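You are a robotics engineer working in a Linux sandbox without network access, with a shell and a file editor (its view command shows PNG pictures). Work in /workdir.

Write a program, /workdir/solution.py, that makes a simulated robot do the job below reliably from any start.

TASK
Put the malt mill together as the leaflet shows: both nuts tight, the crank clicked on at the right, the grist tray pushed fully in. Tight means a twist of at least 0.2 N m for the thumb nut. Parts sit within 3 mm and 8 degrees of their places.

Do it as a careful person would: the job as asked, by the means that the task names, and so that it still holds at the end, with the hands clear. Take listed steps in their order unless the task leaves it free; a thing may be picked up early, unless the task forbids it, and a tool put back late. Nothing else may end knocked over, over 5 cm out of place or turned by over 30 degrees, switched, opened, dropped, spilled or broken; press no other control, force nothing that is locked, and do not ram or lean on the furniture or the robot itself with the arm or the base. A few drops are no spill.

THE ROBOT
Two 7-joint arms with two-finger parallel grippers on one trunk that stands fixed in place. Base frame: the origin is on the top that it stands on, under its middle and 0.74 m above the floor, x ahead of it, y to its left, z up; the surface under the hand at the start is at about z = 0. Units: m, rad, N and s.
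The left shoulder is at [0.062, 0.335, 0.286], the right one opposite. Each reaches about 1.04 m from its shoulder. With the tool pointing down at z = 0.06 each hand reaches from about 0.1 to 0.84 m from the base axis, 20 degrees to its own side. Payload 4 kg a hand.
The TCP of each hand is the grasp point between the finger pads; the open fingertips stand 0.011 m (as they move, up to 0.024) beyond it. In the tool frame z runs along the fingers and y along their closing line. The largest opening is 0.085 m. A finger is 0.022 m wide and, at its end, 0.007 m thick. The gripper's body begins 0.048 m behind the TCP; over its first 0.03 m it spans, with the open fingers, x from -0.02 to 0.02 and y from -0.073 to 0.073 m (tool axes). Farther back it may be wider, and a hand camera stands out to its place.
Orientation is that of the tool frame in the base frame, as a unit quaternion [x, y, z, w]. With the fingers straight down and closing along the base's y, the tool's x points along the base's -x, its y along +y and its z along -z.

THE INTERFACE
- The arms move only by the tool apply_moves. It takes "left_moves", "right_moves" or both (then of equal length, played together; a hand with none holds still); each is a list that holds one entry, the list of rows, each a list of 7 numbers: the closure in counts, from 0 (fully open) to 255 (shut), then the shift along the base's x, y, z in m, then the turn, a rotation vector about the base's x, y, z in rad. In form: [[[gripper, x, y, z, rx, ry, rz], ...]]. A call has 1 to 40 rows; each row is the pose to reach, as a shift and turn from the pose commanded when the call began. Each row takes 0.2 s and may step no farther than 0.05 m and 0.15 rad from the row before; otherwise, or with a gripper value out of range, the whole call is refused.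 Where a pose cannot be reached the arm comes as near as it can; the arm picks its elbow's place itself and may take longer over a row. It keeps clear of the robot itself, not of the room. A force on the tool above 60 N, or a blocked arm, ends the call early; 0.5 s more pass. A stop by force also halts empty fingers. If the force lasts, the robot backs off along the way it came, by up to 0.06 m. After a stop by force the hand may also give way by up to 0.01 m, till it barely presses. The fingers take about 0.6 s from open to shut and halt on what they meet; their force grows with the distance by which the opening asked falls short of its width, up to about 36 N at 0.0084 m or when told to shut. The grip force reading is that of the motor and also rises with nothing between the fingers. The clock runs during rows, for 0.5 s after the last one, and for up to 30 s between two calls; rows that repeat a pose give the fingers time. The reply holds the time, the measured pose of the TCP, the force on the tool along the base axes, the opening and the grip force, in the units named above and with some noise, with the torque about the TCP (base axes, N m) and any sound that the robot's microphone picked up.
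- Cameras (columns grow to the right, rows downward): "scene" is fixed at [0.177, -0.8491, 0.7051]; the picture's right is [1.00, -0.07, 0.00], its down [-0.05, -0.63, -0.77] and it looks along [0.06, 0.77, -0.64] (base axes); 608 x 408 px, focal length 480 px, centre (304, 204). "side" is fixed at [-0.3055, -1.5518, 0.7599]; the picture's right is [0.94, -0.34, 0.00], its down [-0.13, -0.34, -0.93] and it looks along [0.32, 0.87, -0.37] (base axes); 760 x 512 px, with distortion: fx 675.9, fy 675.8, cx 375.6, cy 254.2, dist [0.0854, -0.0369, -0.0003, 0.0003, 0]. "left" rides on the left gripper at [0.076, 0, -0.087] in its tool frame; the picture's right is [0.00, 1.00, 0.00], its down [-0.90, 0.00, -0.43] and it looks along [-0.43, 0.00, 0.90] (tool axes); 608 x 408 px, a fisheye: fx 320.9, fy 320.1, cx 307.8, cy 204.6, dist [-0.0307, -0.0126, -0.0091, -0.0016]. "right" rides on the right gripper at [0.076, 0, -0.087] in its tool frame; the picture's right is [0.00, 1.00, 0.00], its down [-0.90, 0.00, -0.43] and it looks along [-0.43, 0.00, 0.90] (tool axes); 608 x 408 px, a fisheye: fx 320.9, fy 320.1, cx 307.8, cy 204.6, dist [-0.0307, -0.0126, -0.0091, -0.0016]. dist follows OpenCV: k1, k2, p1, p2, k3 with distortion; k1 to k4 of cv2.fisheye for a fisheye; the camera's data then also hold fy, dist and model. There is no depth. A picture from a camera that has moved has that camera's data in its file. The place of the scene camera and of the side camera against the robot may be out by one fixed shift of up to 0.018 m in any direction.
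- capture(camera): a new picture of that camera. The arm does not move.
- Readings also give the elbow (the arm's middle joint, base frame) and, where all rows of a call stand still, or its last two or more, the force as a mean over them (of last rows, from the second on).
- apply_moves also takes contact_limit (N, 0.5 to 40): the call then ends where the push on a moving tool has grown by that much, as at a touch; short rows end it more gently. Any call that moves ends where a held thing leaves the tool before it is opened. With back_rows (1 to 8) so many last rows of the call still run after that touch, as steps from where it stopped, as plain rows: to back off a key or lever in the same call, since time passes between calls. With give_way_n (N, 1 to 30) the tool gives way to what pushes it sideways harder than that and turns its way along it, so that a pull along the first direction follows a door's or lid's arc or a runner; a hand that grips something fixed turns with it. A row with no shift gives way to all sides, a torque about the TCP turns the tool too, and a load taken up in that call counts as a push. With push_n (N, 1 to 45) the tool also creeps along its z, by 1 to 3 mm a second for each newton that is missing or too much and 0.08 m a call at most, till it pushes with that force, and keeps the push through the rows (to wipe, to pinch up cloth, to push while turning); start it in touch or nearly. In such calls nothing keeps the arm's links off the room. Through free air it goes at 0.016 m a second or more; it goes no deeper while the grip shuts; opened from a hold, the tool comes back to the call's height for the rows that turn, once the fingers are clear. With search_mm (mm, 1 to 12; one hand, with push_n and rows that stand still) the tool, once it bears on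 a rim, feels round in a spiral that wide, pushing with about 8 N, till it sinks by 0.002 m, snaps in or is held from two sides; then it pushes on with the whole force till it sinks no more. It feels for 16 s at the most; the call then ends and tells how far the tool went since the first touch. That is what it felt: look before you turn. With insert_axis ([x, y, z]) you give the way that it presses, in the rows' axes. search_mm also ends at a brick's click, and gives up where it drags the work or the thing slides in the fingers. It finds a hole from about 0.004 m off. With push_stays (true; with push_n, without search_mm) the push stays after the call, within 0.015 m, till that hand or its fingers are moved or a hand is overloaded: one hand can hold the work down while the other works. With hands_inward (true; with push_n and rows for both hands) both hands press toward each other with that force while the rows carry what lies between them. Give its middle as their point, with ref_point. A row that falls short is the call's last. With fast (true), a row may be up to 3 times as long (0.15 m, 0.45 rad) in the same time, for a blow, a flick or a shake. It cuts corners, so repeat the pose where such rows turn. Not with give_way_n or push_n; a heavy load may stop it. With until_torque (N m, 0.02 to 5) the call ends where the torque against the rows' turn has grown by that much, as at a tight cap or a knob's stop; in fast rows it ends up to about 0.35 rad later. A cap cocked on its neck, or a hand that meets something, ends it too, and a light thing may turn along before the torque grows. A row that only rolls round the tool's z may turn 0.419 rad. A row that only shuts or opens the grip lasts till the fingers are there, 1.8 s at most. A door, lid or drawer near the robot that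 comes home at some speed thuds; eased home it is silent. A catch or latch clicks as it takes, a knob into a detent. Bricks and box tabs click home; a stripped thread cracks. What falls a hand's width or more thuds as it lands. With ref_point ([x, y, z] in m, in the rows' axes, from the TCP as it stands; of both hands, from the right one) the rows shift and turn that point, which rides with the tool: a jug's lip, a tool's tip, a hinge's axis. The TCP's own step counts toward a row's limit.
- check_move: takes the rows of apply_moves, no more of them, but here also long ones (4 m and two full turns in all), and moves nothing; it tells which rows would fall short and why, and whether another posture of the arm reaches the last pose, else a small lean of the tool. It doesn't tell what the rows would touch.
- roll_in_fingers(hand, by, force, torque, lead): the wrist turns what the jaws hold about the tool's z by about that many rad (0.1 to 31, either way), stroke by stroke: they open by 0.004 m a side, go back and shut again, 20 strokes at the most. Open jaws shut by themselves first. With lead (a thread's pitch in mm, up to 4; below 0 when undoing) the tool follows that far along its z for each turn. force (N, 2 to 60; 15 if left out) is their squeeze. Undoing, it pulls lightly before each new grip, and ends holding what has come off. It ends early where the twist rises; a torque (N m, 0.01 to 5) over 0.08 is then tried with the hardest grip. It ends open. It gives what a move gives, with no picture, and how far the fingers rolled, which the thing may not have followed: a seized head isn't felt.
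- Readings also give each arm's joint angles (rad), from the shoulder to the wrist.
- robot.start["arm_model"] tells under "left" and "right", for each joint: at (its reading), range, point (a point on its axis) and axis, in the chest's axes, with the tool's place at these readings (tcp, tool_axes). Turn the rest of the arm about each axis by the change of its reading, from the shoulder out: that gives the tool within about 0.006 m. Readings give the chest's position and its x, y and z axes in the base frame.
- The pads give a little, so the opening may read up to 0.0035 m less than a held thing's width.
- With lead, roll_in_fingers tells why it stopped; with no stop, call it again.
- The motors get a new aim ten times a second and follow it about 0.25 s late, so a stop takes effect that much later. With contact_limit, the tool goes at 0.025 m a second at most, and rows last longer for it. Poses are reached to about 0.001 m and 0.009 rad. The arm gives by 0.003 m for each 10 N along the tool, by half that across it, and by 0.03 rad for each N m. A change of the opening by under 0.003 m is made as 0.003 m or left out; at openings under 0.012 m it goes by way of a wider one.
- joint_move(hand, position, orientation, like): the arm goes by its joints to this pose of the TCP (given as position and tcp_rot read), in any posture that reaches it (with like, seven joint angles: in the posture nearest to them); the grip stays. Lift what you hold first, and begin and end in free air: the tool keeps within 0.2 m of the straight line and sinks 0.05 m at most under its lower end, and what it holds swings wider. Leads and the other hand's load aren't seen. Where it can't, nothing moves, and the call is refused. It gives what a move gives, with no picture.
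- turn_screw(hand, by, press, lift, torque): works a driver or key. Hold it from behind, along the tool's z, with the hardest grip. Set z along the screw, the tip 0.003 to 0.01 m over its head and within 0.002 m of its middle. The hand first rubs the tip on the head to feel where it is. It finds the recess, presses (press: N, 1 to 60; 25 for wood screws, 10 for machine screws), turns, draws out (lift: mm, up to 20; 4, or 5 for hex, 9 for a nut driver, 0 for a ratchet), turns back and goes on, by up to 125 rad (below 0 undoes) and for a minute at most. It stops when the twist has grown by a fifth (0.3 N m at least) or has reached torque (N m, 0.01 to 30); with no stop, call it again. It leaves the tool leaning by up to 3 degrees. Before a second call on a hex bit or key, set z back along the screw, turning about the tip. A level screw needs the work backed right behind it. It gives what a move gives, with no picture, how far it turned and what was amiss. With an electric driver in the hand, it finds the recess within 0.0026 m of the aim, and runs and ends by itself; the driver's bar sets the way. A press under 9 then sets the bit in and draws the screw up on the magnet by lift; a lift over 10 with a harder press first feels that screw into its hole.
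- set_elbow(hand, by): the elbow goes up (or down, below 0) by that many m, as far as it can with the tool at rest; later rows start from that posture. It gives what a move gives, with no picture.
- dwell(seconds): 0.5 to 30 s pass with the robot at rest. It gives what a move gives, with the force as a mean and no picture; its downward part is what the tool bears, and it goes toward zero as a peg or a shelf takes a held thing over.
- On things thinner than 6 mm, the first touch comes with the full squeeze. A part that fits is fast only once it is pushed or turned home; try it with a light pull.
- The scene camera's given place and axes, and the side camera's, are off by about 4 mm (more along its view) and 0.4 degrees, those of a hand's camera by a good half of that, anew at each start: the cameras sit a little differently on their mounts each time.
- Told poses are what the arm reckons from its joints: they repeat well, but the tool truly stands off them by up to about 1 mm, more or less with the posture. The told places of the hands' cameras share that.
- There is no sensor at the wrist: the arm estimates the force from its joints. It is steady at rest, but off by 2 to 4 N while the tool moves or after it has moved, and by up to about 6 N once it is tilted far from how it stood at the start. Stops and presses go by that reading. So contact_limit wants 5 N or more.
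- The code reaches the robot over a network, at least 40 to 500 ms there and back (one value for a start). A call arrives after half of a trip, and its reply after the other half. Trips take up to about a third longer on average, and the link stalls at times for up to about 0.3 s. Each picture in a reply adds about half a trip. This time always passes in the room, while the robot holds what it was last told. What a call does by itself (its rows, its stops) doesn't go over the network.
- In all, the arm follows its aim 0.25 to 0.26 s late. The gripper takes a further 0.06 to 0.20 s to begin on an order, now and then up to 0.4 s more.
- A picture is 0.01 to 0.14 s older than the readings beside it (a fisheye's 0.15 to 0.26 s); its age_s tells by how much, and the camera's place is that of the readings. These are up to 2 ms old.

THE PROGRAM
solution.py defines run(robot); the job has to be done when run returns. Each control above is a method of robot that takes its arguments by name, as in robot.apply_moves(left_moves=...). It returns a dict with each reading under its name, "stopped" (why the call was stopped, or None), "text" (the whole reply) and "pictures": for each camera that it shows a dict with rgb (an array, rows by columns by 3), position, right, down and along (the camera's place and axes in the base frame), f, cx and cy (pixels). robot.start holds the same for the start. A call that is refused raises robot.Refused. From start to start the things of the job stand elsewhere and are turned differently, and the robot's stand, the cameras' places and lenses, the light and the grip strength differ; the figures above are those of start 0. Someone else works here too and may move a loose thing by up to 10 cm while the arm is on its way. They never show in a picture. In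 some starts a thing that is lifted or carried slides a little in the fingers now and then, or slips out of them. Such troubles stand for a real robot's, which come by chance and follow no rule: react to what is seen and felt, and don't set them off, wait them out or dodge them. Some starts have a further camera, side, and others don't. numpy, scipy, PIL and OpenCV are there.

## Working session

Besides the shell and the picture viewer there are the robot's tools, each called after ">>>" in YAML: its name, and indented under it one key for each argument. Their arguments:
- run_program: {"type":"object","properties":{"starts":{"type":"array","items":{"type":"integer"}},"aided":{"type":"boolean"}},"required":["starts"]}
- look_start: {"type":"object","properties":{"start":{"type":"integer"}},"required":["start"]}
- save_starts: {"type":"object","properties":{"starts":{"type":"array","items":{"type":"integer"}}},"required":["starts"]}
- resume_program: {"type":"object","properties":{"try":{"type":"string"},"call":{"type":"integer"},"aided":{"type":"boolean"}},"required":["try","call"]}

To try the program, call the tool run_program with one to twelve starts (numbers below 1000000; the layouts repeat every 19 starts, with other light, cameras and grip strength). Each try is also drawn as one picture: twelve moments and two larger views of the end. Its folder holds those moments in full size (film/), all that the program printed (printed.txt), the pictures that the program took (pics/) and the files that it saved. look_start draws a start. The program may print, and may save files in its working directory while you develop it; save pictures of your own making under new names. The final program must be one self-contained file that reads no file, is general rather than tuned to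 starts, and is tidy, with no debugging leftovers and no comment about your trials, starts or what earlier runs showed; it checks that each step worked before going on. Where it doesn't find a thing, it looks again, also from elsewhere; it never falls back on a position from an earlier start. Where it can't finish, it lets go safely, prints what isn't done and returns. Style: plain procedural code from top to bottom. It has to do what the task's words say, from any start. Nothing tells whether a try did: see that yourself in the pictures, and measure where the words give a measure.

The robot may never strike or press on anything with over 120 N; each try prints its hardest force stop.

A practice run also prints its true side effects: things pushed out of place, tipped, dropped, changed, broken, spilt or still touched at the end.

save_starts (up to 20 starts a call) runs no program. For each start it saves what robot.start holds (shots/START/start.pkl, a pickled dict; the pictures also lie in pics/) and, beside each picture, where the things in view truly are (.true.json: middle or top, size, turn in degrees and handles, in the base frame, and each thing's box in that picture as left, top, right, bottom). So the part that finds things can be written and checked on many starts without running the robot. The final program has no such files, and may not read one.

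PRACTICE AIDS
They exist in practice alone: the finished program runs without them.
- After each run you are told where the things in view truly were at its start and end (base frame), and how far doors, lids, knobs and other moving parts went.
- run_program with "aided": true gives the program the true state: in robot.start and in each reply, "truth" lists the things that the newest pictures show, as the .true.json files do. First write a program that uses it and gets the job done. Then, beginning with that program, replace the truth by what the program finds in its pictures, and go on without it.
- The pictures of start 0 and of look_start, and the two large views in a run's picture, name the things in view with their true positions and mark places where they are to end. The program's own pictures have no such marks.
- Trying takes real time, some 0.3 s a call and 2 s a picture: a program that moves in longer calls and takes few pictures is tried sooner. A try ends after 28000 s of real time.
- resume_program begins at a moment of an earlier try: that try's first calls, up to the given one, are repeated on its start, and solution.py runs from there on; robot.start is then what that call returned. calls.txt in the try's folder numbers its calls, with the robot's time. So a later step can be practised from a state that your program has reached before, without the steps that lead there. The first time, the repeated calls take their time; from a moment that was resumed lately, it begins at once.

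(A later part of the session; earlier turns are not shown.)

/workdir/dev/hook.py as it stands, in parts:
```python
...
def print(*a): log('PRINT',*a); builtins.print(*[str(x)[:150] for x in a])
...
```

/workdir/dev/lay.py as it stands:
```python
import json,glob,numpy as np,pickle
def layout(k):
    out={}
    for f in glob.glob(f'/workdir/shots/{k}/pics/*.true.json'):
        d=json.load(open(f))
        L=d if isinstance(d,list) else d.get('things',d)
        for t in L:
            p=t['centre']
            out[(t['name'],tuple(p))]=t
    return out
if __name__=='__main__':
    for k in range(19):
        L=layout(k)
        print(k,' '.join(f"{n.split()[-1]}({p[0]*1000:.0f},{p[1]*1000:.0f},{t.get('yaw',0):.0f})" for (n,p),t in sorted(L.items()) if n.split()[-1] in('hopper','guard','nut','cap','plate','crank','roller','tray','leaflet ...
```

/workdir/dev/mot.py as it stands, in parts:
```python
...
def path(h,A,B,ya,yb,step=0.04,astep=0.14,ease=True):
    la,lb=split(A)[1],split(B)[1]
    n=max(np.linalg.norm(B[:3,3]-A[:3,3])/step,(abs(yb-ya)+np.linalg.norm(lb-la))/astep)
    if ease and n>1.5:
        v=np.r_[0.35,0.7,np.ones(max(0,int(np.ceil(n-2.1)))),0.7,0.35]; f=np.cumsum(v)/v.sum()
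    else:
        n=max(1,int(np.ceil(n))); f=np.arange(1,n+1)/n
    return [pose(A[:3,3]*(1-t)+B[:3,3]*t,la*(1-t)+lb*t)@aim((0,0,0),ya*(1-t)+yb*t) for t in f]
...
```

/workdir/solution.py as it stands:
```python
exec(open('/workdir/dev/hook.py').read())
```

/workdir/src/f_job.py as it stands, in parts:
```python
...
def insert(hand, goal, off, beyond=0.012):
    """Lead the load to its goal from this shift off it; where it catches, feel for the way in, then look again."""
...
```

```bash
cd /workdir; for r in 007_start10 008_start10 009_start10; do echo == $r; cat runs/$r/printed.txt | cut -c1-250 | head -70; done; cat runs/008_start10/solution.py
```

```text
== 007_start10
cap1 at left t 95.4 p [0.2897, -0.0349, 0.0421] yaw -16.7 lean [-0.037 -0.059] F [0.3, 0.2, 2.6] T [0.15, 0.09, -0.13] w 0.0784 g 0.0 q [ 0.5   0.83 -0.82  1.95  0.98  0.75  1.52] stop stopped in row 2 (left hand): the force on the tool passed its li
gripped left t 97.1 p [0.2899, -0.0346, 0.0418] yaw -16.6 lean [-0.032 -0.054] F [1.5, -2.1, 1.4] T [0.33, 0.3, 0.13] w 0.0 g 25.7 q [ 0.49  0.84 -0.82  1.94  0.97  0.76  1.54] stop None
lift left t 98.6 p [0.2835, -0.0312, 0.0503] yaw -17.2 lean [0.003 0.004] F [0.9, 0.7, 0.3] T [-0.15, 0.27, 0.06] w 0.0 g 25.4 q [ 0.46  0.86 -0.88  1.89  0.88  0.84  1.64] stop None
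cap1 pre left t 107.8 p [0.3464, -0.1206, 0.1535] yaw 90.0 lean [-0.006 -0.003] F [-2.4, 0.6, -1.5] T [-0.14, -0.25, 0.17] w 0.0 g 25.6 q [ 0.7   0.74 -0.55  1.41  0.4   1.11  0.26] stop None
down left t 110.7 p [0.3461, -0.1201, 0.1215] yaw 90.0 lean [ 0.003 -0.003] F [0.3, -2.5, 0.5] T [0.29, 0.07, 0.07] w 0.0 g 25.6 q [ 0.71  0.78 -0.53  1.44  0.43  1.04  0.24] stop stopped in row 8 (left hand): the force on the tool changed by as much
  short by [-0.2    0.3    2.975]
cap2 at right t 144.1 p [0.2347, 0.3221, 0.02] yaw -8.0 lean [0. 0.] F [0.1, 0.5, 0.5] T [-0.01, -0.27, 0.21] w 0.0801 g 0.0 q [ 1.09  1.26 -0.74  0.79  0.73  1.28  1.39] stop None
gripped right t 145.9 p [0.2344, 0.322, 0.0209] yaw -8.0 lean [0.006 0.002] F [-0.5, -0.2, 2.8] T [-0.06, -0.25, 0.1] w 0.0621 g 35.2 q [ 1.08  1.26 -0.74  0.81  0.73  1.26  1.39] stop None
lift right t 148.0 p [0.2342, 0.3219, 0.0497] yaw -8.0 lean [-0.002  0.   ] F [-1.6, -0.8, -1.4] T [0.29, -0.32, -0.11] w 0.0621 g 34.4 q [ 1.09  1.23 -0.74  0.77  0.72  1.33  1.4 ] stop None
cap2 pre right t 158.2 p [0.3464, -0.0402, 0.1534] yaw -90.2 lean [-0.  0.] F [-0.3, 0.1, -1.1] T [0.04, -0.26, 0.11] w 0.0621 g 34.9 q [ 0.36  0.5  -0.61  1.86  0.36  0.9   0.44] stop None
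down right t 161.0 p [0.3463, -0.0409, 0.1195] yaw -90.2 lean [-0.001 -0.001] F [0.0, -0.1, 1.3] T [0.14, -0.22, 0.19] w 0.0621 g 35.2 q [ 0.39  0.55 -0.57  1.9   0.41  0.8   0.39] stop stopped in row 8 (right hand): the force on the tool changed by 
  short by [ 0.    -0.5    0.975]
nut1 at right t 176.3 p [0.4036, 0.023, 0.0272] yaw -90.1 lean [ 0.004 -0.001] F [-0.8, 0.0, 1.0] T [0.08, -0.15, 0.08] w 0.0444 g 0.0 q [ 0.52  0.84 -0.45  1.68  0.51  0.73  0.35] stop None
gripped right t 177.6 p [0.403, 0.023, 0.0264] yaw -90.2 lean [-0.004 -0.001] F [-1.0, -0.1, 0.7] T [0.16, -0.22, 0.12] w 0.0248 g 34.8 q [ 0.52  0.85 -0.45  1.68  0.51  0.74  0.35] stop None
lift right t 179.8 p [0.4035, 0.023, 0.0577] yaw -90.2 lean [ 0.004 -0.001] F [-0.8, 0.9, -0.6] T [-0.13, -0.3, 0.01] w 0.0248 g 34.4 q [ 0.5   0.79 -0.48  1.66  0.48  0.8   0.38] stop None
nut1 pre right t 191.0 p [0.325, -0.0402, 0.1607] yaw -0.2 lean [0.006 0.006] F [-0.6, -0.2, 0.1] T [0.14, -0.28, 0.16] w 0.0248 g 35.1 q [ 0.14  0.6  -1.01  1.88  0.59  1.    1.73] stop None
down right t 193.3 p [0.3262, -0.0405, 0.1428] yaw 0.2 lean [ 0.002 -0.006] F [1.2, 0.1, 1.3] T [0.21, 0.02, 0.21] w 0.0248 g 35.0 q [ 0.17  0.62 -0.98  1.92  0.64  0.95  1.7 ] stop stopped in row 6 (right hand): the force on the tool changed by as m
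  short by [ 0.9    -0.1     5.8718]
roll right t 258.8 p [0.3256, -0.0404, 0.1403] yaw -310.1 lean [-0.007  0.006] F [-1.0, 0.6, -0.4] T [0.01, -0.32, 0.23] w 0.0381 g 0.2 q [ 1.2   0.45  0.51  1.94 -0.29  0.83 -2.81] stop None
   >> stops so far: 2, the hardest at 69 N | fingers rolled: 17.977 | strokes: 6
{'stopped': None, 't': 258.8, 'stops so far': '2, the hardest at 69 N', 'fingers rolled': 17.977, 'strokes': 6, 'pictures': {}}
[{'name': 'thumb nut', 'centre': [0.326, -0.04, 0.121], 'size': [0.025, 0.025, 0.014], 'yaw': -70.0, 'tilt': 0, 'foot_top_z': [0.114, 0.128]}, {'name': 'thumb nut', 'centre': [0.207, -0.079, 0.007], 'size': [0.025, 0.025, 0.014], 'yaw': -155.0, 'tilt
roll right t 320.1 p [0.326, -0.0401, 0.1388] yaw -349.6 lean [0.007 0.011] F [-1.0, 0.3, 1.8] T [0.13, -0.41, 0.06] w 0.0381 g 0.1 q [ 1.58  0.64  1.15  1.96 -0.71  1.02 -3.05] stop None
   >> stops so far: 2, the hardest at 69 N | fingers rolled: 13.265 | strokes: 5
{'stopped': None, 't': 320.1, 'stops so far': '2, the hardest at 69 N', 'fingers rolled': 13.265, 'strokes': 5, 'pictures': {}}
[{'name': 'thumb nut', 'centre': [0.326, -0.04, 0.118], 'size': [0.025, 0.025, 0.014], 'yaw': -109.0, 'tilt': 0, 'foot_top_z': [0.111, 0.125]}, {'name': 'thumb nut', 'centre': [0.207, -0.079, 0.007], 'size': [0.025, 0.025, 0.014], 'yaw': -155.0, 'til
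== 008_start10

roll t 369.6 p [0.3264, -0.0406, 0.1376] yaw -202 F [0.2, 0.5, 0.5] T [-0.05, -0.08, 0.11] w 0.0381 q [ 1.1  0.4  0.4  1.9 -0.2  0.8 -1. ] stop the twist at the wrist rose to the torque asked for
{'fingers rolled': 6.51, 'strokes': 5}
   truth [([0.326, -0.04, 0.117], -142.0, 0, [0.11, 0.124]), ([0.207, -0.079, 0.007], -155.0, 0, [0.0, 0.014])]
t: 369.6
left_position: [0.2496, 0.6, 0.3798]
left_tcp_rot: [0.707, -0.707, 0.0, -0.001]
left_force: [0.2, -0.3, 0.8]
left_mean force: [0.14, -0.11, 0.71]
left_ft_torque: [0.03, 0.07, 0.12]
left_width: 0.0716
left_grip_force: 0.1
left_joint angles: [-0.778, 0.031, 0.194, 1.593, -0.007, 1.515, 2.541]
left_elbow: [0.067, 0.3441, 0.7059]
right_position: [0.3264, -0.0406, 0.1376]
right_tcp_rot: [0.982, -0.187, -0.003, 0.0]
right_force: [0.2, 0.5, 0.5]
right_mean force: [0.28, 0.55, 0.53]
right_ft_torque: [-0.05, -0.08, 0.11]
right_width: 0.0381
right_grip_force: 0.1
right_joint angles: [1.086, 0.429, 0.358, 1.948, -0.211, 0.801, -0.986]
right_elbow: [0.1481, -0.1762, 0.6668]
chest position: [-0.0002, 0.0001, 0.2859]
chest axes: [[1.0, 0.0, 0.0], [0.0, 1.0, 0.0], [0.0, 0.0, 1.0]]
stops so far: 2, the hardest at 69 N
fingers rolled: 6.51
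strokes: 5
stopped: the twist at the wrist rose to the torque asked for
cap1 at t 397.1 p [0.2799, -0.03, 0.0227] yaw -17 F [0.1, -1.0, -0.4] T [0.27, 0.08, 0.12] w 0.0763 q [-1.6 -0.7 -2.7  2.2 -0.4  0.1  2.7] stop 
gripped t 398.9 p [0.2797, -0.0295, 0.0231] yaw -17 F [-0.6, -1.4, 0.1] T [0.31, 0.03, 0.26] w 0.0621 q [-1.6 -0.7 -2.7  2.2 -0.4  0.1  2.7] stop 
lift t 401.0 p [0.2802, -0.0293, 0.0529] yaw -17 F [-1.0, 0.5, -0.8] T [0.0, -0.07, 0.05] w 0.0621 q [-1.6 -0.6 -2.6  2.2 -0.4  0.2  2.7] stop 
cap1 pre t 414.3 p [0.3466, -0.1243, 0.1554] yaw 90 F [-0.4, -0.6, -4.5] T [0.29, -0.13, 0.1] w 0.0621 q [-1.7 -1.1 -2.   1.  -0.7  1.7  1. ] stop 
down t 416.7 p [0.3465, -0.1246, 0.1317] yaw 90 F [0.6, -0.6, -5.0] T [-0.21, 0.04, -0.06] w 0.0621 q [-1.7 -1.1 -2.   1.  -0.7  1.7  1. ] stop stopped in row 7 (left hand): the force on the tool changed by as much as was asked; the c
  short by [ 0.2     0.1522 10.7981]
nut2 at t 434.5 p [0.207, -0.079, 0.0265] yaw 0 F [0.2, -0.2, -0.5] T [0.05, 0.09, 0.12] w 0.0444 q [-1.5 -0.8 -2.4  1.9 -0.8  0.7  2.7] stop 
gripped t 435.8 p [0.2063, -0.0791, 0.0263] yaw 0 F [0.6, -0.1, 0.0] T [0.04, 0.1, 0.01] w 0.0252 q [-1.5 -0.8 -2.4  1.9 -0.8  0.7  2.7] stop 
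lift t 438.0 p [0.2071, -0.0787, 0.0578] yaw 0 F [-1.5, 2.1, -1.0] T [-0.18, -0.16, 0.02] w 0.0252 q [-1.5 -0.8 -2.4  1.9 -0.7  0.8  2.6] stop 
nut2 pre t 448.5 p [0.3245, -0.1205, 0.1604] yaw 0 F [-1.3, 1.3, -2.0] T [-0.14, -0.01, 0.13] w 0.0252 q [-1.7 -0.8 -2.3  1.4 -0.6  1.2  2.6] stop 
down t 450.8 p [0.3255, -0.1201, 0.1422] yaw 0 F [3.4, -0.4, 0.0] T [0.01, 0.38, 0.1] w 0.0252 q [-1.7 -0.8 -2.3  1.5 -0.6  1.2  2.6] stop stopped in row 6 (left hand): the force on the tool changed by as much as was asked; the c
  short by [0.2    0.3    5.2718]
roll t 523.1 p [0.3262, -0.1203, 0.1408] yaw -31 F [-0.3, 0.4, -3.1] T [-0.06, 0.01, 0.1] w 0.0381 q [-1.8 -0.7 -2.5  1.5 -0.5  1.1  3.1] stop 
{'fingers rolled': 16.232, 'strokes': 6}
   truth [([0.326, -0.04, 0.117], -142.0, 0, [0.11, 0.124]), ([0.326, -0.12, 0.121], -1.0, 0, [0.114, 0.128])]
roll t 595.4 p [0.3258, -0.1202, 0.1376] yaw -31 F [0.7, -0.7, 1.1] T [0.05, 0.13, 0.14] w 0.0381 q [-1.8 -0.7 -2.5  1.5 -0.5  1.1  3.1] stop 
{'fingers rolled': 15.708, 'strokes': 6}
   truth [([0.326, -0.04, 0.117], -142.0, 0, [0.11, 0.124]), ([0.326, -0.12, 0.118], 180.0, 0, [0.111, 0.125])]
roll t 635.5 p [0.3259, -0.1198, 0.1372] yaw 35 F [-0.2, -0.3, -0.7] T [-0.08, 0.02, 0.09] w 0.0381 q [-1.6 -0.9 -2.1  1.5 -0.8  1.2  2.1] stop the twist at the wrist rose to the torque asked for
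{'fingers rolled': 5.62, 'strokes': 4}
   truth [([0.326, -0.04, 0.117], -142.0, 0, [0.11, 0.124]), ([0.326, -0.12, 0.117], -175.0, 0, [0.11, 0.124])]
t: 635.5
left_position: [0.3259, -0.1198, 0.1372]
left_tcp_rot: [-0.304, 0.953, -0.003, 0.004]
left_force: [-0.2, -0.3, -0.7]
left_mean force: [-0.14, -0.56, -0.76]
left_ft_torque: [-0.08, 0.02, 0.09]
left_width: 0.0381
left_grip_force: 0.1
left_joint angles: [-1.606, -0.862, -2.124, 1.473, -0.754, 1.22, 2.103]
left_elbow: [0.056, 0.0072, 0.556]
right_position: [0.2504, -0.5998, 0.3799]
right_tcp_rot: [0.707, 0.708, -0.001, 0.003]
right_force: [0.5, 1.2, 1.4]
right_mean force: [0.54, 1.18, 1.47]
right_ft_torque: [-0.1, -0.09, 0.07]
right_width: 0.0381
right_grip_force: 0.0
right_joint angles: [-0.693, 0.028, 0.278, 1.597, -0.007, 1.511, 2.543]
right_elbow: [0.0671, -0.343, 0.706]
chest position: [-0.0002, 0.0001, 0.2859]
== 009_start10
hopper at t 655.7 p [0.3191, 0.1782, 0.0898] yaw 74 F [-0.5, -1.6, -0.7] T [0.12, 0.0, 0.21] w 0.0304 q [-0.1  0.5 -0.8  2.3  0.6  0.6  0.6] stop 
gripped t 656.9 p [0.3192, 0.1783, 0.0898] yaw 74 F [-0.5, -1.6, -0.7] T [0.13, -0.01, 0.2] w 0.0027 q [-0.1  0.5 -0.8  2.3  0.6  0.6  0.6] stop 
lift t 659.0 p [0.3197, 0.1779, 0.1201] yaw 74 F [0.1, 0.0, -1.6] T [0.01, 0.19, -0.08] w 0.0027 q [-0.1  0.4 -0.9  2.2  0.5  0.7  0.7] stop 
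hopper pre t 668.4 p [0.3235, -0.0805, 0.2225] yaw 90 F [1.4, -1.5, -1.7] T [0.27, 0.3, 0.04] w 0.0027 q [ 0.5  0.6 -0.8  1.5  0.5  1.3  0.2] stop 
down t 671.0 p [0.3233, -0.0804, 0.1999] yaw 90 F [-0.2, 1.1, 0.7] T [-0.13, -0.03, 0.06] w 0.0027 q [ 0.5  0.7 -0.8  1.5  0.5  1.2  0.1] stop stopped in row 6 (left hand): the force on the tool changed by as much as was asked; the c
  short by [-0.      0.     -0.1803]
   truth [([0.367, -0.08, 0.152], -90.0, 0, [0.11, 0.194])]
guard at t 697.5 p [0.1873, 0.0898, 0.0361] yaw -3 F [-0.9, 1.0, 1.0] T [-0.08, -0.43, 0.13] w 0.0396 q [ 0.8  0.9 -0.8  1.9  0.8  0.8  1.1] stop 
gripped t 698.9 p [0.1873, 0.0898, 0.0362] yaw -3 F [-0.9, 0.9, 1.2] T [-0.06, -0.45, 0.13] w 0.016 q [ 0.8  0.9 -0.8  1.9  0.8  0.8  1.1] stop 
lift t 701.0 p [0.1862, 0.0897, 0.0657] yaw -3 F [-0.8, 0.3, -0.8] T [0.06, -0.3, -0.1] w 0.016 q [ 0.7  0.8 -0.8  1.8  0.8  0.9  1.1] stop 
guard pre t 711.0 p [0.3674, -0.0799, 0.2404] yaw 0 F [-1.0, 1.0, -0.5] T [0.01, -0.29, -0.07] w 0.016 q [-0.1  0.5 -1.2  1.7  0.5  1.2  1.9] stop 
down t 713.8 p [0.3673, -0.0809, 0.2106] yaw 0 F [-1.2, 1.0, 0.9] T [-0.11, -0.43, 0.35] w 0.016 q [-0.1  0.6 -1.2  1.8  0.6  1.2  1.9] stop stopped in row 7 (right hand): the force on the tool changed by as much as was asked; the 
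  short by [ 0.     -0.5     0.3284]
   truth [([0.367, -0.081, 0.188], -90.0, 0, [0.174, 0.202])]
crank at t 739.1 p [0.3035, -0.3475, 0.0833] yaw -309 F [-1.6, 1.0, 0.1] T [-0.2, -0.35, 0.17] w 0.0444 q [-2.6 -0.9 -1.5  2.5 -1.2  1.3 -0.3] stop 
gripped t 740.5 p [0.3034, -0.3472, 0.0833] yaw -309 F [-1.2, 0.8, 0.0] T [-0.17, -0.29, 0.18] w 0.0 q [-2.6 -0.9 -1.5  2.5 -1.2  1.3 -0.3] stop 
lift t 741.6 p [0.3037, -0.3476, 0.0803] yaw -309 F [-1.3, 1.6, 0.1] T [-0.21, -0.35, 0.22] w 0.0 q [-2.6 -0.9 -1.5  2.5 -1.2  1.3 -0.3] stop 
crank pre t 752.2 p [0.406, -0.2087, 0.1097] yaw -270 F [-0.5, 0.3, -0.2] T [0.05, -0.23, 0.08] w 0.0 q [-2.2 -1.  -1.6  2.1 -1.2  1.5 -0.5] stop 
   truth [([0.286, -0.314, 0.011], -39.0, 90, [0.0, 0.022])]
   truth [([0.347, -0.09, 0.092], 180.0, 90, [0.072, 0.112])]
push t 756.0 p [0.4062, -0.1714, 0.1104] yaw -270 F [-1.4, -1.1, 0.0] T [0.1, -0.56, -0.02] w 0.0 q [-2.1 -1.  -1.6  2.1 -1.2  1.5 -0.6] stop 
  short by [-0.1    12.3269  0.3881] {}
   truth [([0.286, -0.314, 0.011], -39.0, 90, [0.0, 0.022])]
push t 757.6 p [0.4062, -0.1715, 0.1104] yaw -270 F [-1.0, -1.6, 0.4] T [0.12, -0.53, 0.06] w 0.0 q [-2.1 -1.  -1.6  2.1 -1.2  1.5 -0.6] stop 
  short by [-0.1    12.2269  0.3881] {}
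   truth [([0.286, -0.314, 0.011], -39.0, 90, [0.0, 0.022])]
exec(open('/workdir/dev/mot.py').read())
def run(robot):
    init(robot); D=np.radians
    F=flat(0.3463,-0.0804); h='right'; S['grip'][h]=counts(0.038)
    print(robot.start['text'][:0])
    for i in range(3):
        r=note(robot.roll_in_fingers(hand=h,by=31,force=15,torque=0.25,lead=1.0)); show(h,'roll'); print(other(r)); where('nut')
        if r['stopped']: print(r['text']); break
    move(h,shifted(tool(h),dz=0.06)); home(h)
    h='left'
    z=0.0045+tip(0.062)
    G=aim((0.284,-0.031,0.0055),D(-17),0.35)@pose((0,0,-tip(0.062)))
    G=shifted(G,*(np.array([np.cos(D(-17)),np.sin(D(-17))])*0.002))
    pick(h,G,0.076,'cap1')
    rel=inv(flat(0.284,-0.031,D(-17)))@G
    put(h,F@flat(0,-0.04,D(90),0.098)@rel,0.035,'cap1'); leave(h,0.072,'cap1')
    z=0.003+tip(0.025)
    pick(h,aim((0.207,-0.079,z),D(0)),0.045,'nut2')
    put(h,F@aim((-0.021,-0.04,0.110+z),D(0)),0.024,'nut2')
    for i in range(4):
        r=note(robot.roll_in_fingers(hand=h,by=31,force=15,torque=0.25,lead=1.0)); show(h,'roll'); print(other(r)); where('nut')
        if r['stopped']: print(r['text']); break
    S['grip'][h]=counts(0.038)
    move(h,shifted(tool(h),dz=0.06)); home(h)
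    dump()
```

```bash
cd /workdir; for s in 38 47 40 50; do echo == $s; grep -E "^persist.*nut|TRUTH" runs/022_start$s/log.txt | grep -A1 "^persist" | grep -v '^--' | cut -c1-160; done; python3 -c "
import sys; sys.path.insert(0,'dev')
from lay import layout
for k,v in layout(10).items():
    if 'nut' in v['name']: print(v)
"; for f in runs/01[56]*/log.txt runs/020*/log.txt; do echo $f; grep -E "^persist.*nut|TRUTH" $f | grep -A1 "^persist" | grep -v '^--' | cut -c1-160; done
```

```text
== 38
persist t270.3 lower_in nut 1
  TRUTH [([0.271, 0.09, 0.007], 48.0, 0), ([0.376, 0.01, 0.123], 145.0, 0)]
persist t297.3 tighten nut 1
  TRUTH [([0.271, 0.09, 0.007], 48.0, 0), ([0.376, 0.01, 0.117], 126.0, 0)]
persist t424.9 lower_in nut 2
  TRUTH [([0.376, -0.07, 0.123], 47.0, 0), ([0.376, 0.01, 0.117], 126.0, 0)]
persist t458.0 tighten nut 2
  TRUTH [([0.376, -0.07, 0.117], 27.0, 0), ([0.376, 0.01, 0.117], 126.0, 0)]
== 47
persist t251.9 lower_in nut 1
  TRUTH [([0.376, 0.01, 0.123], 54.0, 0), ([0.364, 0.093, 0.007], 84.0, 0)]
persist t296.4 tighten nut 1
  TRUTH [([0.376, 0.01, 0.117], 30.0, 0), ([0.364, 0.093, 0.007], 84.0, 0)]
persist t419.6 lower_in nut 2
  TRUTH [([0.376, 0.01, 0.117], 30.0, 0), ([0.376, -0.07, 0.123], 86.0, 0)]
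persist t448.5 tighten nut 2
  TRUTH [([0.376, 0.01, 0.117], 30.0, 0), ([0.376, -0.07, 0.117], 69.0, 0)]
== 40
persist t400.1 lower_in nut 1
  TRUTH [([0.376, 0.06, 0.123], 129.0, 0), ([0.455, 0.136, 0.007], -57.0, 0)]
persist t429.1 tighten nut 1
  TRUTH [([0.376, 0.06, 0.117], 103.0, 0), ([0.455, 0.136, 0.007], -57.0, 0)]
persist t556.2 lower_in nut 2
  TRUTH [([0.376, 0.06, 0.117], 103.0, 0), ([0.376, -0.02, 0.123], -59.0, 0)]
persist t588.5 tighten nut 2
  TRUTH [([0.376, 0.06, 0.117], 103.0, 0), ([0.376, -0.02, 0.117], -89.0, 0)]
== 50
persist t337.3 lower_in nut 1
  TRUTH [([0.326, 0.06, 0.123], 95.0, 0), ([0.394, 0.167, 0.007], -13.0, 0)]
persist t366.7 tighten nut 1
  TRUTH [([0.326, 0.06, 0.117], 79.0, 0), ([0.394, 0.167, 0.007], -13.0, 0)]
persist t492.7 lower_in nut 2
  TRUTH [([0.326, 0.06, 0.117], 79.0, 0), ([0.326, -0.02, 0.123], -13.0, 0)]
persist t523.5 tighten nut 2
  TRUTH [([0.326, 0.06, 0.117], 79.0, 0), ([0.326, -0.02, 0.117], -36.0, 0)]
{'name': 'thumb nut', 'centre': [0.403, 0.023, 0.007], 'size': [0.025, 0.025, 0.014], 'yaw': 149.0, 'tilt': 0, 'foot_top_z': [0.0, 0.014], 'box': [242, 135, 260, 153]}
{'name': 'thumb nut', 'centre': [0.207, -0.079, 0.007], 'size': [0.025, 0.025, 0.014], 'yaw': -155.0, 'tilt': 0, 'foot_top_z': [0.0, 0.014], 'box': [169, 12, 191, 32]}
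runs/015_start1/log.txt
runs/015_start10/log.txt
runs/015_start4/log.txt
runs/016_start1/log.txt
persist t212.8 lower_in nut 1
  TRUTH [([0.311, 0.236, 0.007], 88.0, 0), ([0.376, 0.11, 0.123], -177.0, 0)]
persist t241.2 tighten nut 1
  TRUTH [([0.311, 0.236, 0.007], 88.0, 0), ([0.376, 0.11, 0.117], 157.0, 0)]
persist t428.4 lower_in nut 2
  TRUTH [([0.376, 0.03, 0.123], 90.0, 0), ([0.376, 0.11, 0.117], 157.0, 0)]
persist t474.0 tighten nut 2
  TRUTH [([0.376, 0.03, 0.117], 64.0, 0), ([0.376, 0.11, 0.117], 157.0, 0)]
runs/016_start10/log.txt
persist t237.1 lower_in nut 1
  TRUTH [([0.403, 0.023, 0.007], 149.0, 0), ([0.326, -0.04, 0.123], -153.0, 0)]
persist t272.1 tighten nut 1
  TRUTH [([0.403, 0.023, 0.007], 149.0, 0), ([0.326, -0.04, 0.117], -179.0, 0)]
persist t465.9 lower_in nut 2
  TRUTH [([0.326, -0.12, 0.123], 149.0, 0), ([0.326, -0.04, 0.117], -179.0, 0)]
persist t497.0 tighten nut 2
  TRUTH [([0.326, -0.12, 0.117], 126.0, 0), ([0.326, -0.04, 0.117], -179.0, 0)]
runs/016_start4/log.txt
persist t225.1 lower_in nut 1
  TRUTH [([0.376, 0.11, 0.123], -90.0, 0), ([0.157, 0.159, 0.007], -87.0, 0)]
persist t303.6 tighten nut 1
  TRUTH [([0.376, 0.11, 0.117], -123.0, 0), ([0.157, 0.159, 0.007], -87.0, 0)]
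persist t617.5 lower_in nut 2
  TRUTH [([0.376, 0.11, 0.117], -123.0, 0), ([0.376, 0.03, 0.123], -133.0, 0)]
persist t677.5 tighten nut 2
  TRUTH [([0.376, 0.11, 0.117], -123.0, 0), ([0.376, 0.03, 0.117], -158.0, 0)]
runs/020_start38/log.txt
runs/020_start40/log.txt
persist t215.9 lower_in nut 1
  TRUTH [([0.376, 0.06, 0.123], 130.0, 0), ([0.455, 0.136, 0.007], -57.0, 0)]
persist t246.7 tighten nut 1
  TRUTH [([0.376, 0.06, 0.117], 102.0, 0), ([0.455, 0.136, 0.007], -57.0, 0)]
persist t371.4 lower_in nut 2
  TRUTH [([0.376, 0.06, 0.117], 102.0, 0), ([0.376, -0.02, 0.123], -58.0, 0)]
persist t398.7 tighten nut 2
  TRUTH [([0.376, 0.06, 0.117], 102.0, 0), ([0.376, -0.02, 0.117], -85.0, 0)]
```

```bash
cd /workdir; for r in 017_start4 018_start4; do echo == $r; ls runs/$r; cat runs/$r/printed.txt | cut -c1-220 | head -90; done; cat runs/018_start4/solution.py; ls -la dev/*.py | tail -40
```

```text
== 017_start4
calls.txt
film
film.png
pics
printed.txt
solution.py
start Tz 0.04 w 0.0384 g 0.1 yaw 0.1 [(53.0, 0.118)]
shut Tz 0.05 w 0.0258 g 28.2 yaw 0.1 [(53.0, 0.118)]
('', None)
free Tz 0.08 w 0.0258 g 27.5 yaw -68.8 [(-15.0, 0.118)]
('', None)
free Tz -0.02 w 0.0258 g 27.7 yaw -120.0 [(-66.0, 0.117)]
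step Tz -0.01 w 0.0258 g 27.7 yaw -125.9 [(-72.0, 0.117)]
step Tz 0.0 w 0.0258 g 27.8 yaw -131.6 [(-78.0, 0.117)]
step Tz -0.04 w 0.0258 g 26.7 yaw -137.2 [(-83.0, 0.117)]
step Tz 0.07 w 0.0258 g 28.0 yaw -143.2 [(-89.0, 0.117)]
step Tz 0.11 w 0.0255 g 28.4 yaw -148.7 [(-95.0, 0.117)]
step Tz 0.07 w 0.0255 g 27.7 yaw -154.7 [(-97.0, 0.117)]
step Tz 0.07 w 0.0251 g 27.5 yaw -160.4 [(-97.0, 0.117)]
step Tz 0.1 w 0.0251 g 27.8 yaw -166.1 [(-100.0, 0.117)]
step Tz 0.18 w 0.0247 g 28.1 yaw -171.7 [(-104.0, 0.117)]
step Tz 0.18 w 0.0251 g 27.5 yaw -177.4 [(-108.0, 0.117)]
step Tz 0.19 w 0.0251 g 27.7 yaw 177.2 [(-112.0, 0.117)]
step Tz 0.28 w 0.0255 g 28.0 yaw 171.3 [(-113.0, 0.117)]
open Tz 0.05 w 0.035 g 0.1 yaw 170.7 [(-113.0, 0.117)]
shut Tz 0.02 w 0.0255 g 28.0 yaw -131.8 [(-113.0, 0.117)]
('stopped in row 2 (left hand): the torque grew by the amount asked; the commanded', None)
until 0.2 Tz -0.02 w 0.0255 g 27.6 yaw -132.7 [(-113.0, 0.117)]
open Tz -0.08 w 0.035 g 0.0 yaw -132.7 [(-113.0, 0.117)]
('stopped in row 5 (left hand): the torque grew by the amount asked; the commanded', None)
until 0.25 Tz -0.11 w 0.0247 g 28.4 yaw -120.0 [(-113.0, 0.117)]
open Tz 0.05 w 0.0353 g 0.0 yaw -119.8 [(-113.0, 0.117)]
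('', None)
until 0.3 Tz 0.18 w 0.0251 g 27.6 yaw -124.9 [(-114.0, 0.117)]
open Tz -0.05 w 0.0357 g 0.0 yaw -125.5 [(-114.0, 0.117)]
== 018_start4
calls.txt
film
film.png
pics
printed.txt
solution.py
start 464.5 None None None None [(53.0, 0.118)]
a 472.9 2.199 2 None None [(-73.0, 0.117)]
1.5 0.3 494.6 1.065 2 the twist at the wrist rose to the torque asked for None [(-111.0, 0.117)]
1.0 0.3 509.5 0.017 2 the twist at the wrist rose to the torque asked for None [(-113.0, 0.117)]
1.0 0.3 523.1 0.017 2 the twist at the wrist rose to the torque asked for None [(-113.0, 0.117)]
1.0 0.4 540.9 0.995 2 None None [(-114.0, 0.117)]
1.0 0.5 550.4 0.995 1 None None [(-115.0, 0.117)]
2.5 1.0 561.9 2.496 2 None None [(-116.0, 0.117)]
2.5 1.0 575.7 2.496 2 None None [(-117.0, 0.117)]
[0.19, 0.16, 0.14, 0.11, 0.11, 0.1, 0.12, 0.04] t: 597.5
left_position: [0.3757, 0.1094, 0.1367]
left_tcp_rot: [0.982, 0.188, -0.001, -0.003]
left_force: [-4.8, 1.1, 1.2]
left_mean force: [-4.67, 1.09, 1.21]
left_ft_torque: [0.23, -0.18, 0.05]
left_width: 0.0255
left_grip_force: 27.5
left_joint angles: [0.649, 0.408, 0.054, 1.962, -0.026, 0.777, -0.96]
left_elbow: [0.1969, 0.233, 0.6721]
right_position: [0.2538, -0.6038, 0.3757]
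right_tcp_rot: [0.975, -0.222, -0.002, 0.0]
right_force: [0.7, 0.7, 1.0]
right_mean force: [0.75, 0.58, 0.98]
right_ft_torque: [-0.04, 0.15, 0.05]
right_width: 0.0851
right_grip_force: 0.0
right_joint angles: [-0.81
[0.0, 0.0, -0.01, -0.01, -0.01, -0.01, 0.0, -0.01]
end 607.5 None None None None [(-117.0, 0.117)]
exec(open('/workdir/dev/load.py').read())
def run(robot):
    begin(robot); h='left'; state['load']=None
    def st(tag,r={}):
        tr=robot.capture(camera='scene').get('truth',[])
        print(tag,state['readings']['t'],r.get('fingers rolled'),r.get('strokes'),r.get('stopped'),r.get('heard'),[(t['yaw'],t['centre'][2]) for t in tr if 'nut' in t['name'] and t['centre'][2]>0.1])
    T0=tool(h); T0=from_polar(h,*polar(h,T0)[:3],-1.8,0,0)
    def back(): state['closure'][h]=closure_for(0.038); play(h,arc(h,tool(h),T0,twist_now(h))+[T0])
    back(); st('start')
    st('a',call('roll_in_fingers',hand=h,by=2.2,force=15,lead=1.0)); back()
    for by,tq in ((1.5,0.3),(1.0,0.3),(1.0,0.3),(1.0,0.4),(1.0,0.5),(2.5,1.0),(2.5,1.0)):
        st(f'{by} {tq}',call('roll_in_fingers',hand=h,by=by,force=60,torque=tq,lead=1.0)); back()
    set_fingers(h,0)
    call('apply_moves',left_moves=[[[255,0,0,0,0,0,-0.1*(i+1)] for i in range(8)]])
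    print([call('dwell',seconds=0.5)[h+'_ft_torque'][2] for i in range(8)],call('dwell',seconds=4)['text'][:600]); set_fingers(h,0.035)
    print([call('dwell',seconds=0.5)[h+'_ft_torque'][2] for i in range(8)]); st('end')
-rw-r--r-- 1 agent agent 2326 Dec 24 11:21 dev/base.py
-rw-r--r-- 1 agent agent  631 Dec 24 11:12 dev/crop.py
-rw-r--r-- 1 agent agent  698 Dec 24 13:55 dev/crops.py
-rw-r--r-- 1 agent agent 1235 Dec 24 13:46 dev/drop.py
-rw-r--r-- 1 agent agent  539 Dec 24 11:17 dev/f1.py
-rw-r--r-- 1 agent agent 1636 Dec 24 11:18 dev/f2.py
-rw-r--r-- 1 agent agent 1592 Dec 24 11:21 dev/g1.py
-rw-r--r-- 1 agent agent 4684 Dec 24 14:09 dev/hook.py
-rw-r--r-- 1 agent agent  498 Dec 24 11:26 dev/k2.py
-rw-r--r-- 1 agent agent 1154 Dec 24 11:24 dev/kin.py
-rw-r--r-- 1 agent agent  607 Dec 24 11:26 dev/lay.py
-rw-r--r-- 1 agent agent 2776 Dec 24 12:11 dev/load.py
-rw-r--r-- 1 agent agent  796 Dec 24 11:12 dev/mont.py
-rw-r--r-- 1 agent agent 5702 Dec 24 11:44 dev/mot.py
-rw-r--r-- 1 agent agent 7083 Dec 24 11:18 dev/pfit.py
-rw-r--r-- 1 agent agent  888 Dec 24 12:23 dev/show.py
-rw-r--r-- 1 agent agent 1461 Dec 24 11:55 dev/t1.py
-rw-r--r-- 1 agent agent  660 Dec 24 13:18 dev/t10.py
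-rw-r--r-- 1 agent agent 1472 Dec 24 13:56 dev/t11.py
-rw-r--r-- 1 agent agent  554 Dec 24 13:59 dev/t12.py
-rw-r--r-- 1 agent agent 1806 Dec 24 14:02 dev/t13.py
-rw-r--r-- 1 agent agent  872 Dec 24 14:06 dev/t14.py
-rw-r--r-- 1 agent agent  651 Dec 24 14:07 dev/t15.py
-rw-r--r-- 1 agent agent 1674 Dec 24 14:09 dev/t16.py
-rw-r--r-- 1 agent agent  315 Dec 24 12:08 dev/t2.py
-rw-r--r-- 1 agent agent 1588 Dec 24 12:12 dev/t3.py
-rw-r--r-- 1 agent agent  384 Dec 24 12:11 dev/t4.py
-rw-r--r-- 1 agent agent  308 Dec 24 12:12 dev/t5.py
-rw-r--r-- 1 agent agent  222 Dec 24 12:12 dev/t6.py
-rw-r--r-- 1 agent agent 1896 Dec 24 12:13 dev/t7.py
-rw-r--r-- 1 agent agent  797 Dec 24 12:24 dev/t8.py
-rw-r--r-- 1 agent agent  823 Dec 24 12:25 dev/t9.py
-rw-r--r-- 1 agent agent  782 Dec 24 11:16 dev/tri.py
-rw-r--r-- 1 agent agent 5284 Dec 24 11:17 dev/vis.py
-rw-r--r-- 1 agent agent 1142 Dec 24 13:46 dev/x1.py
```

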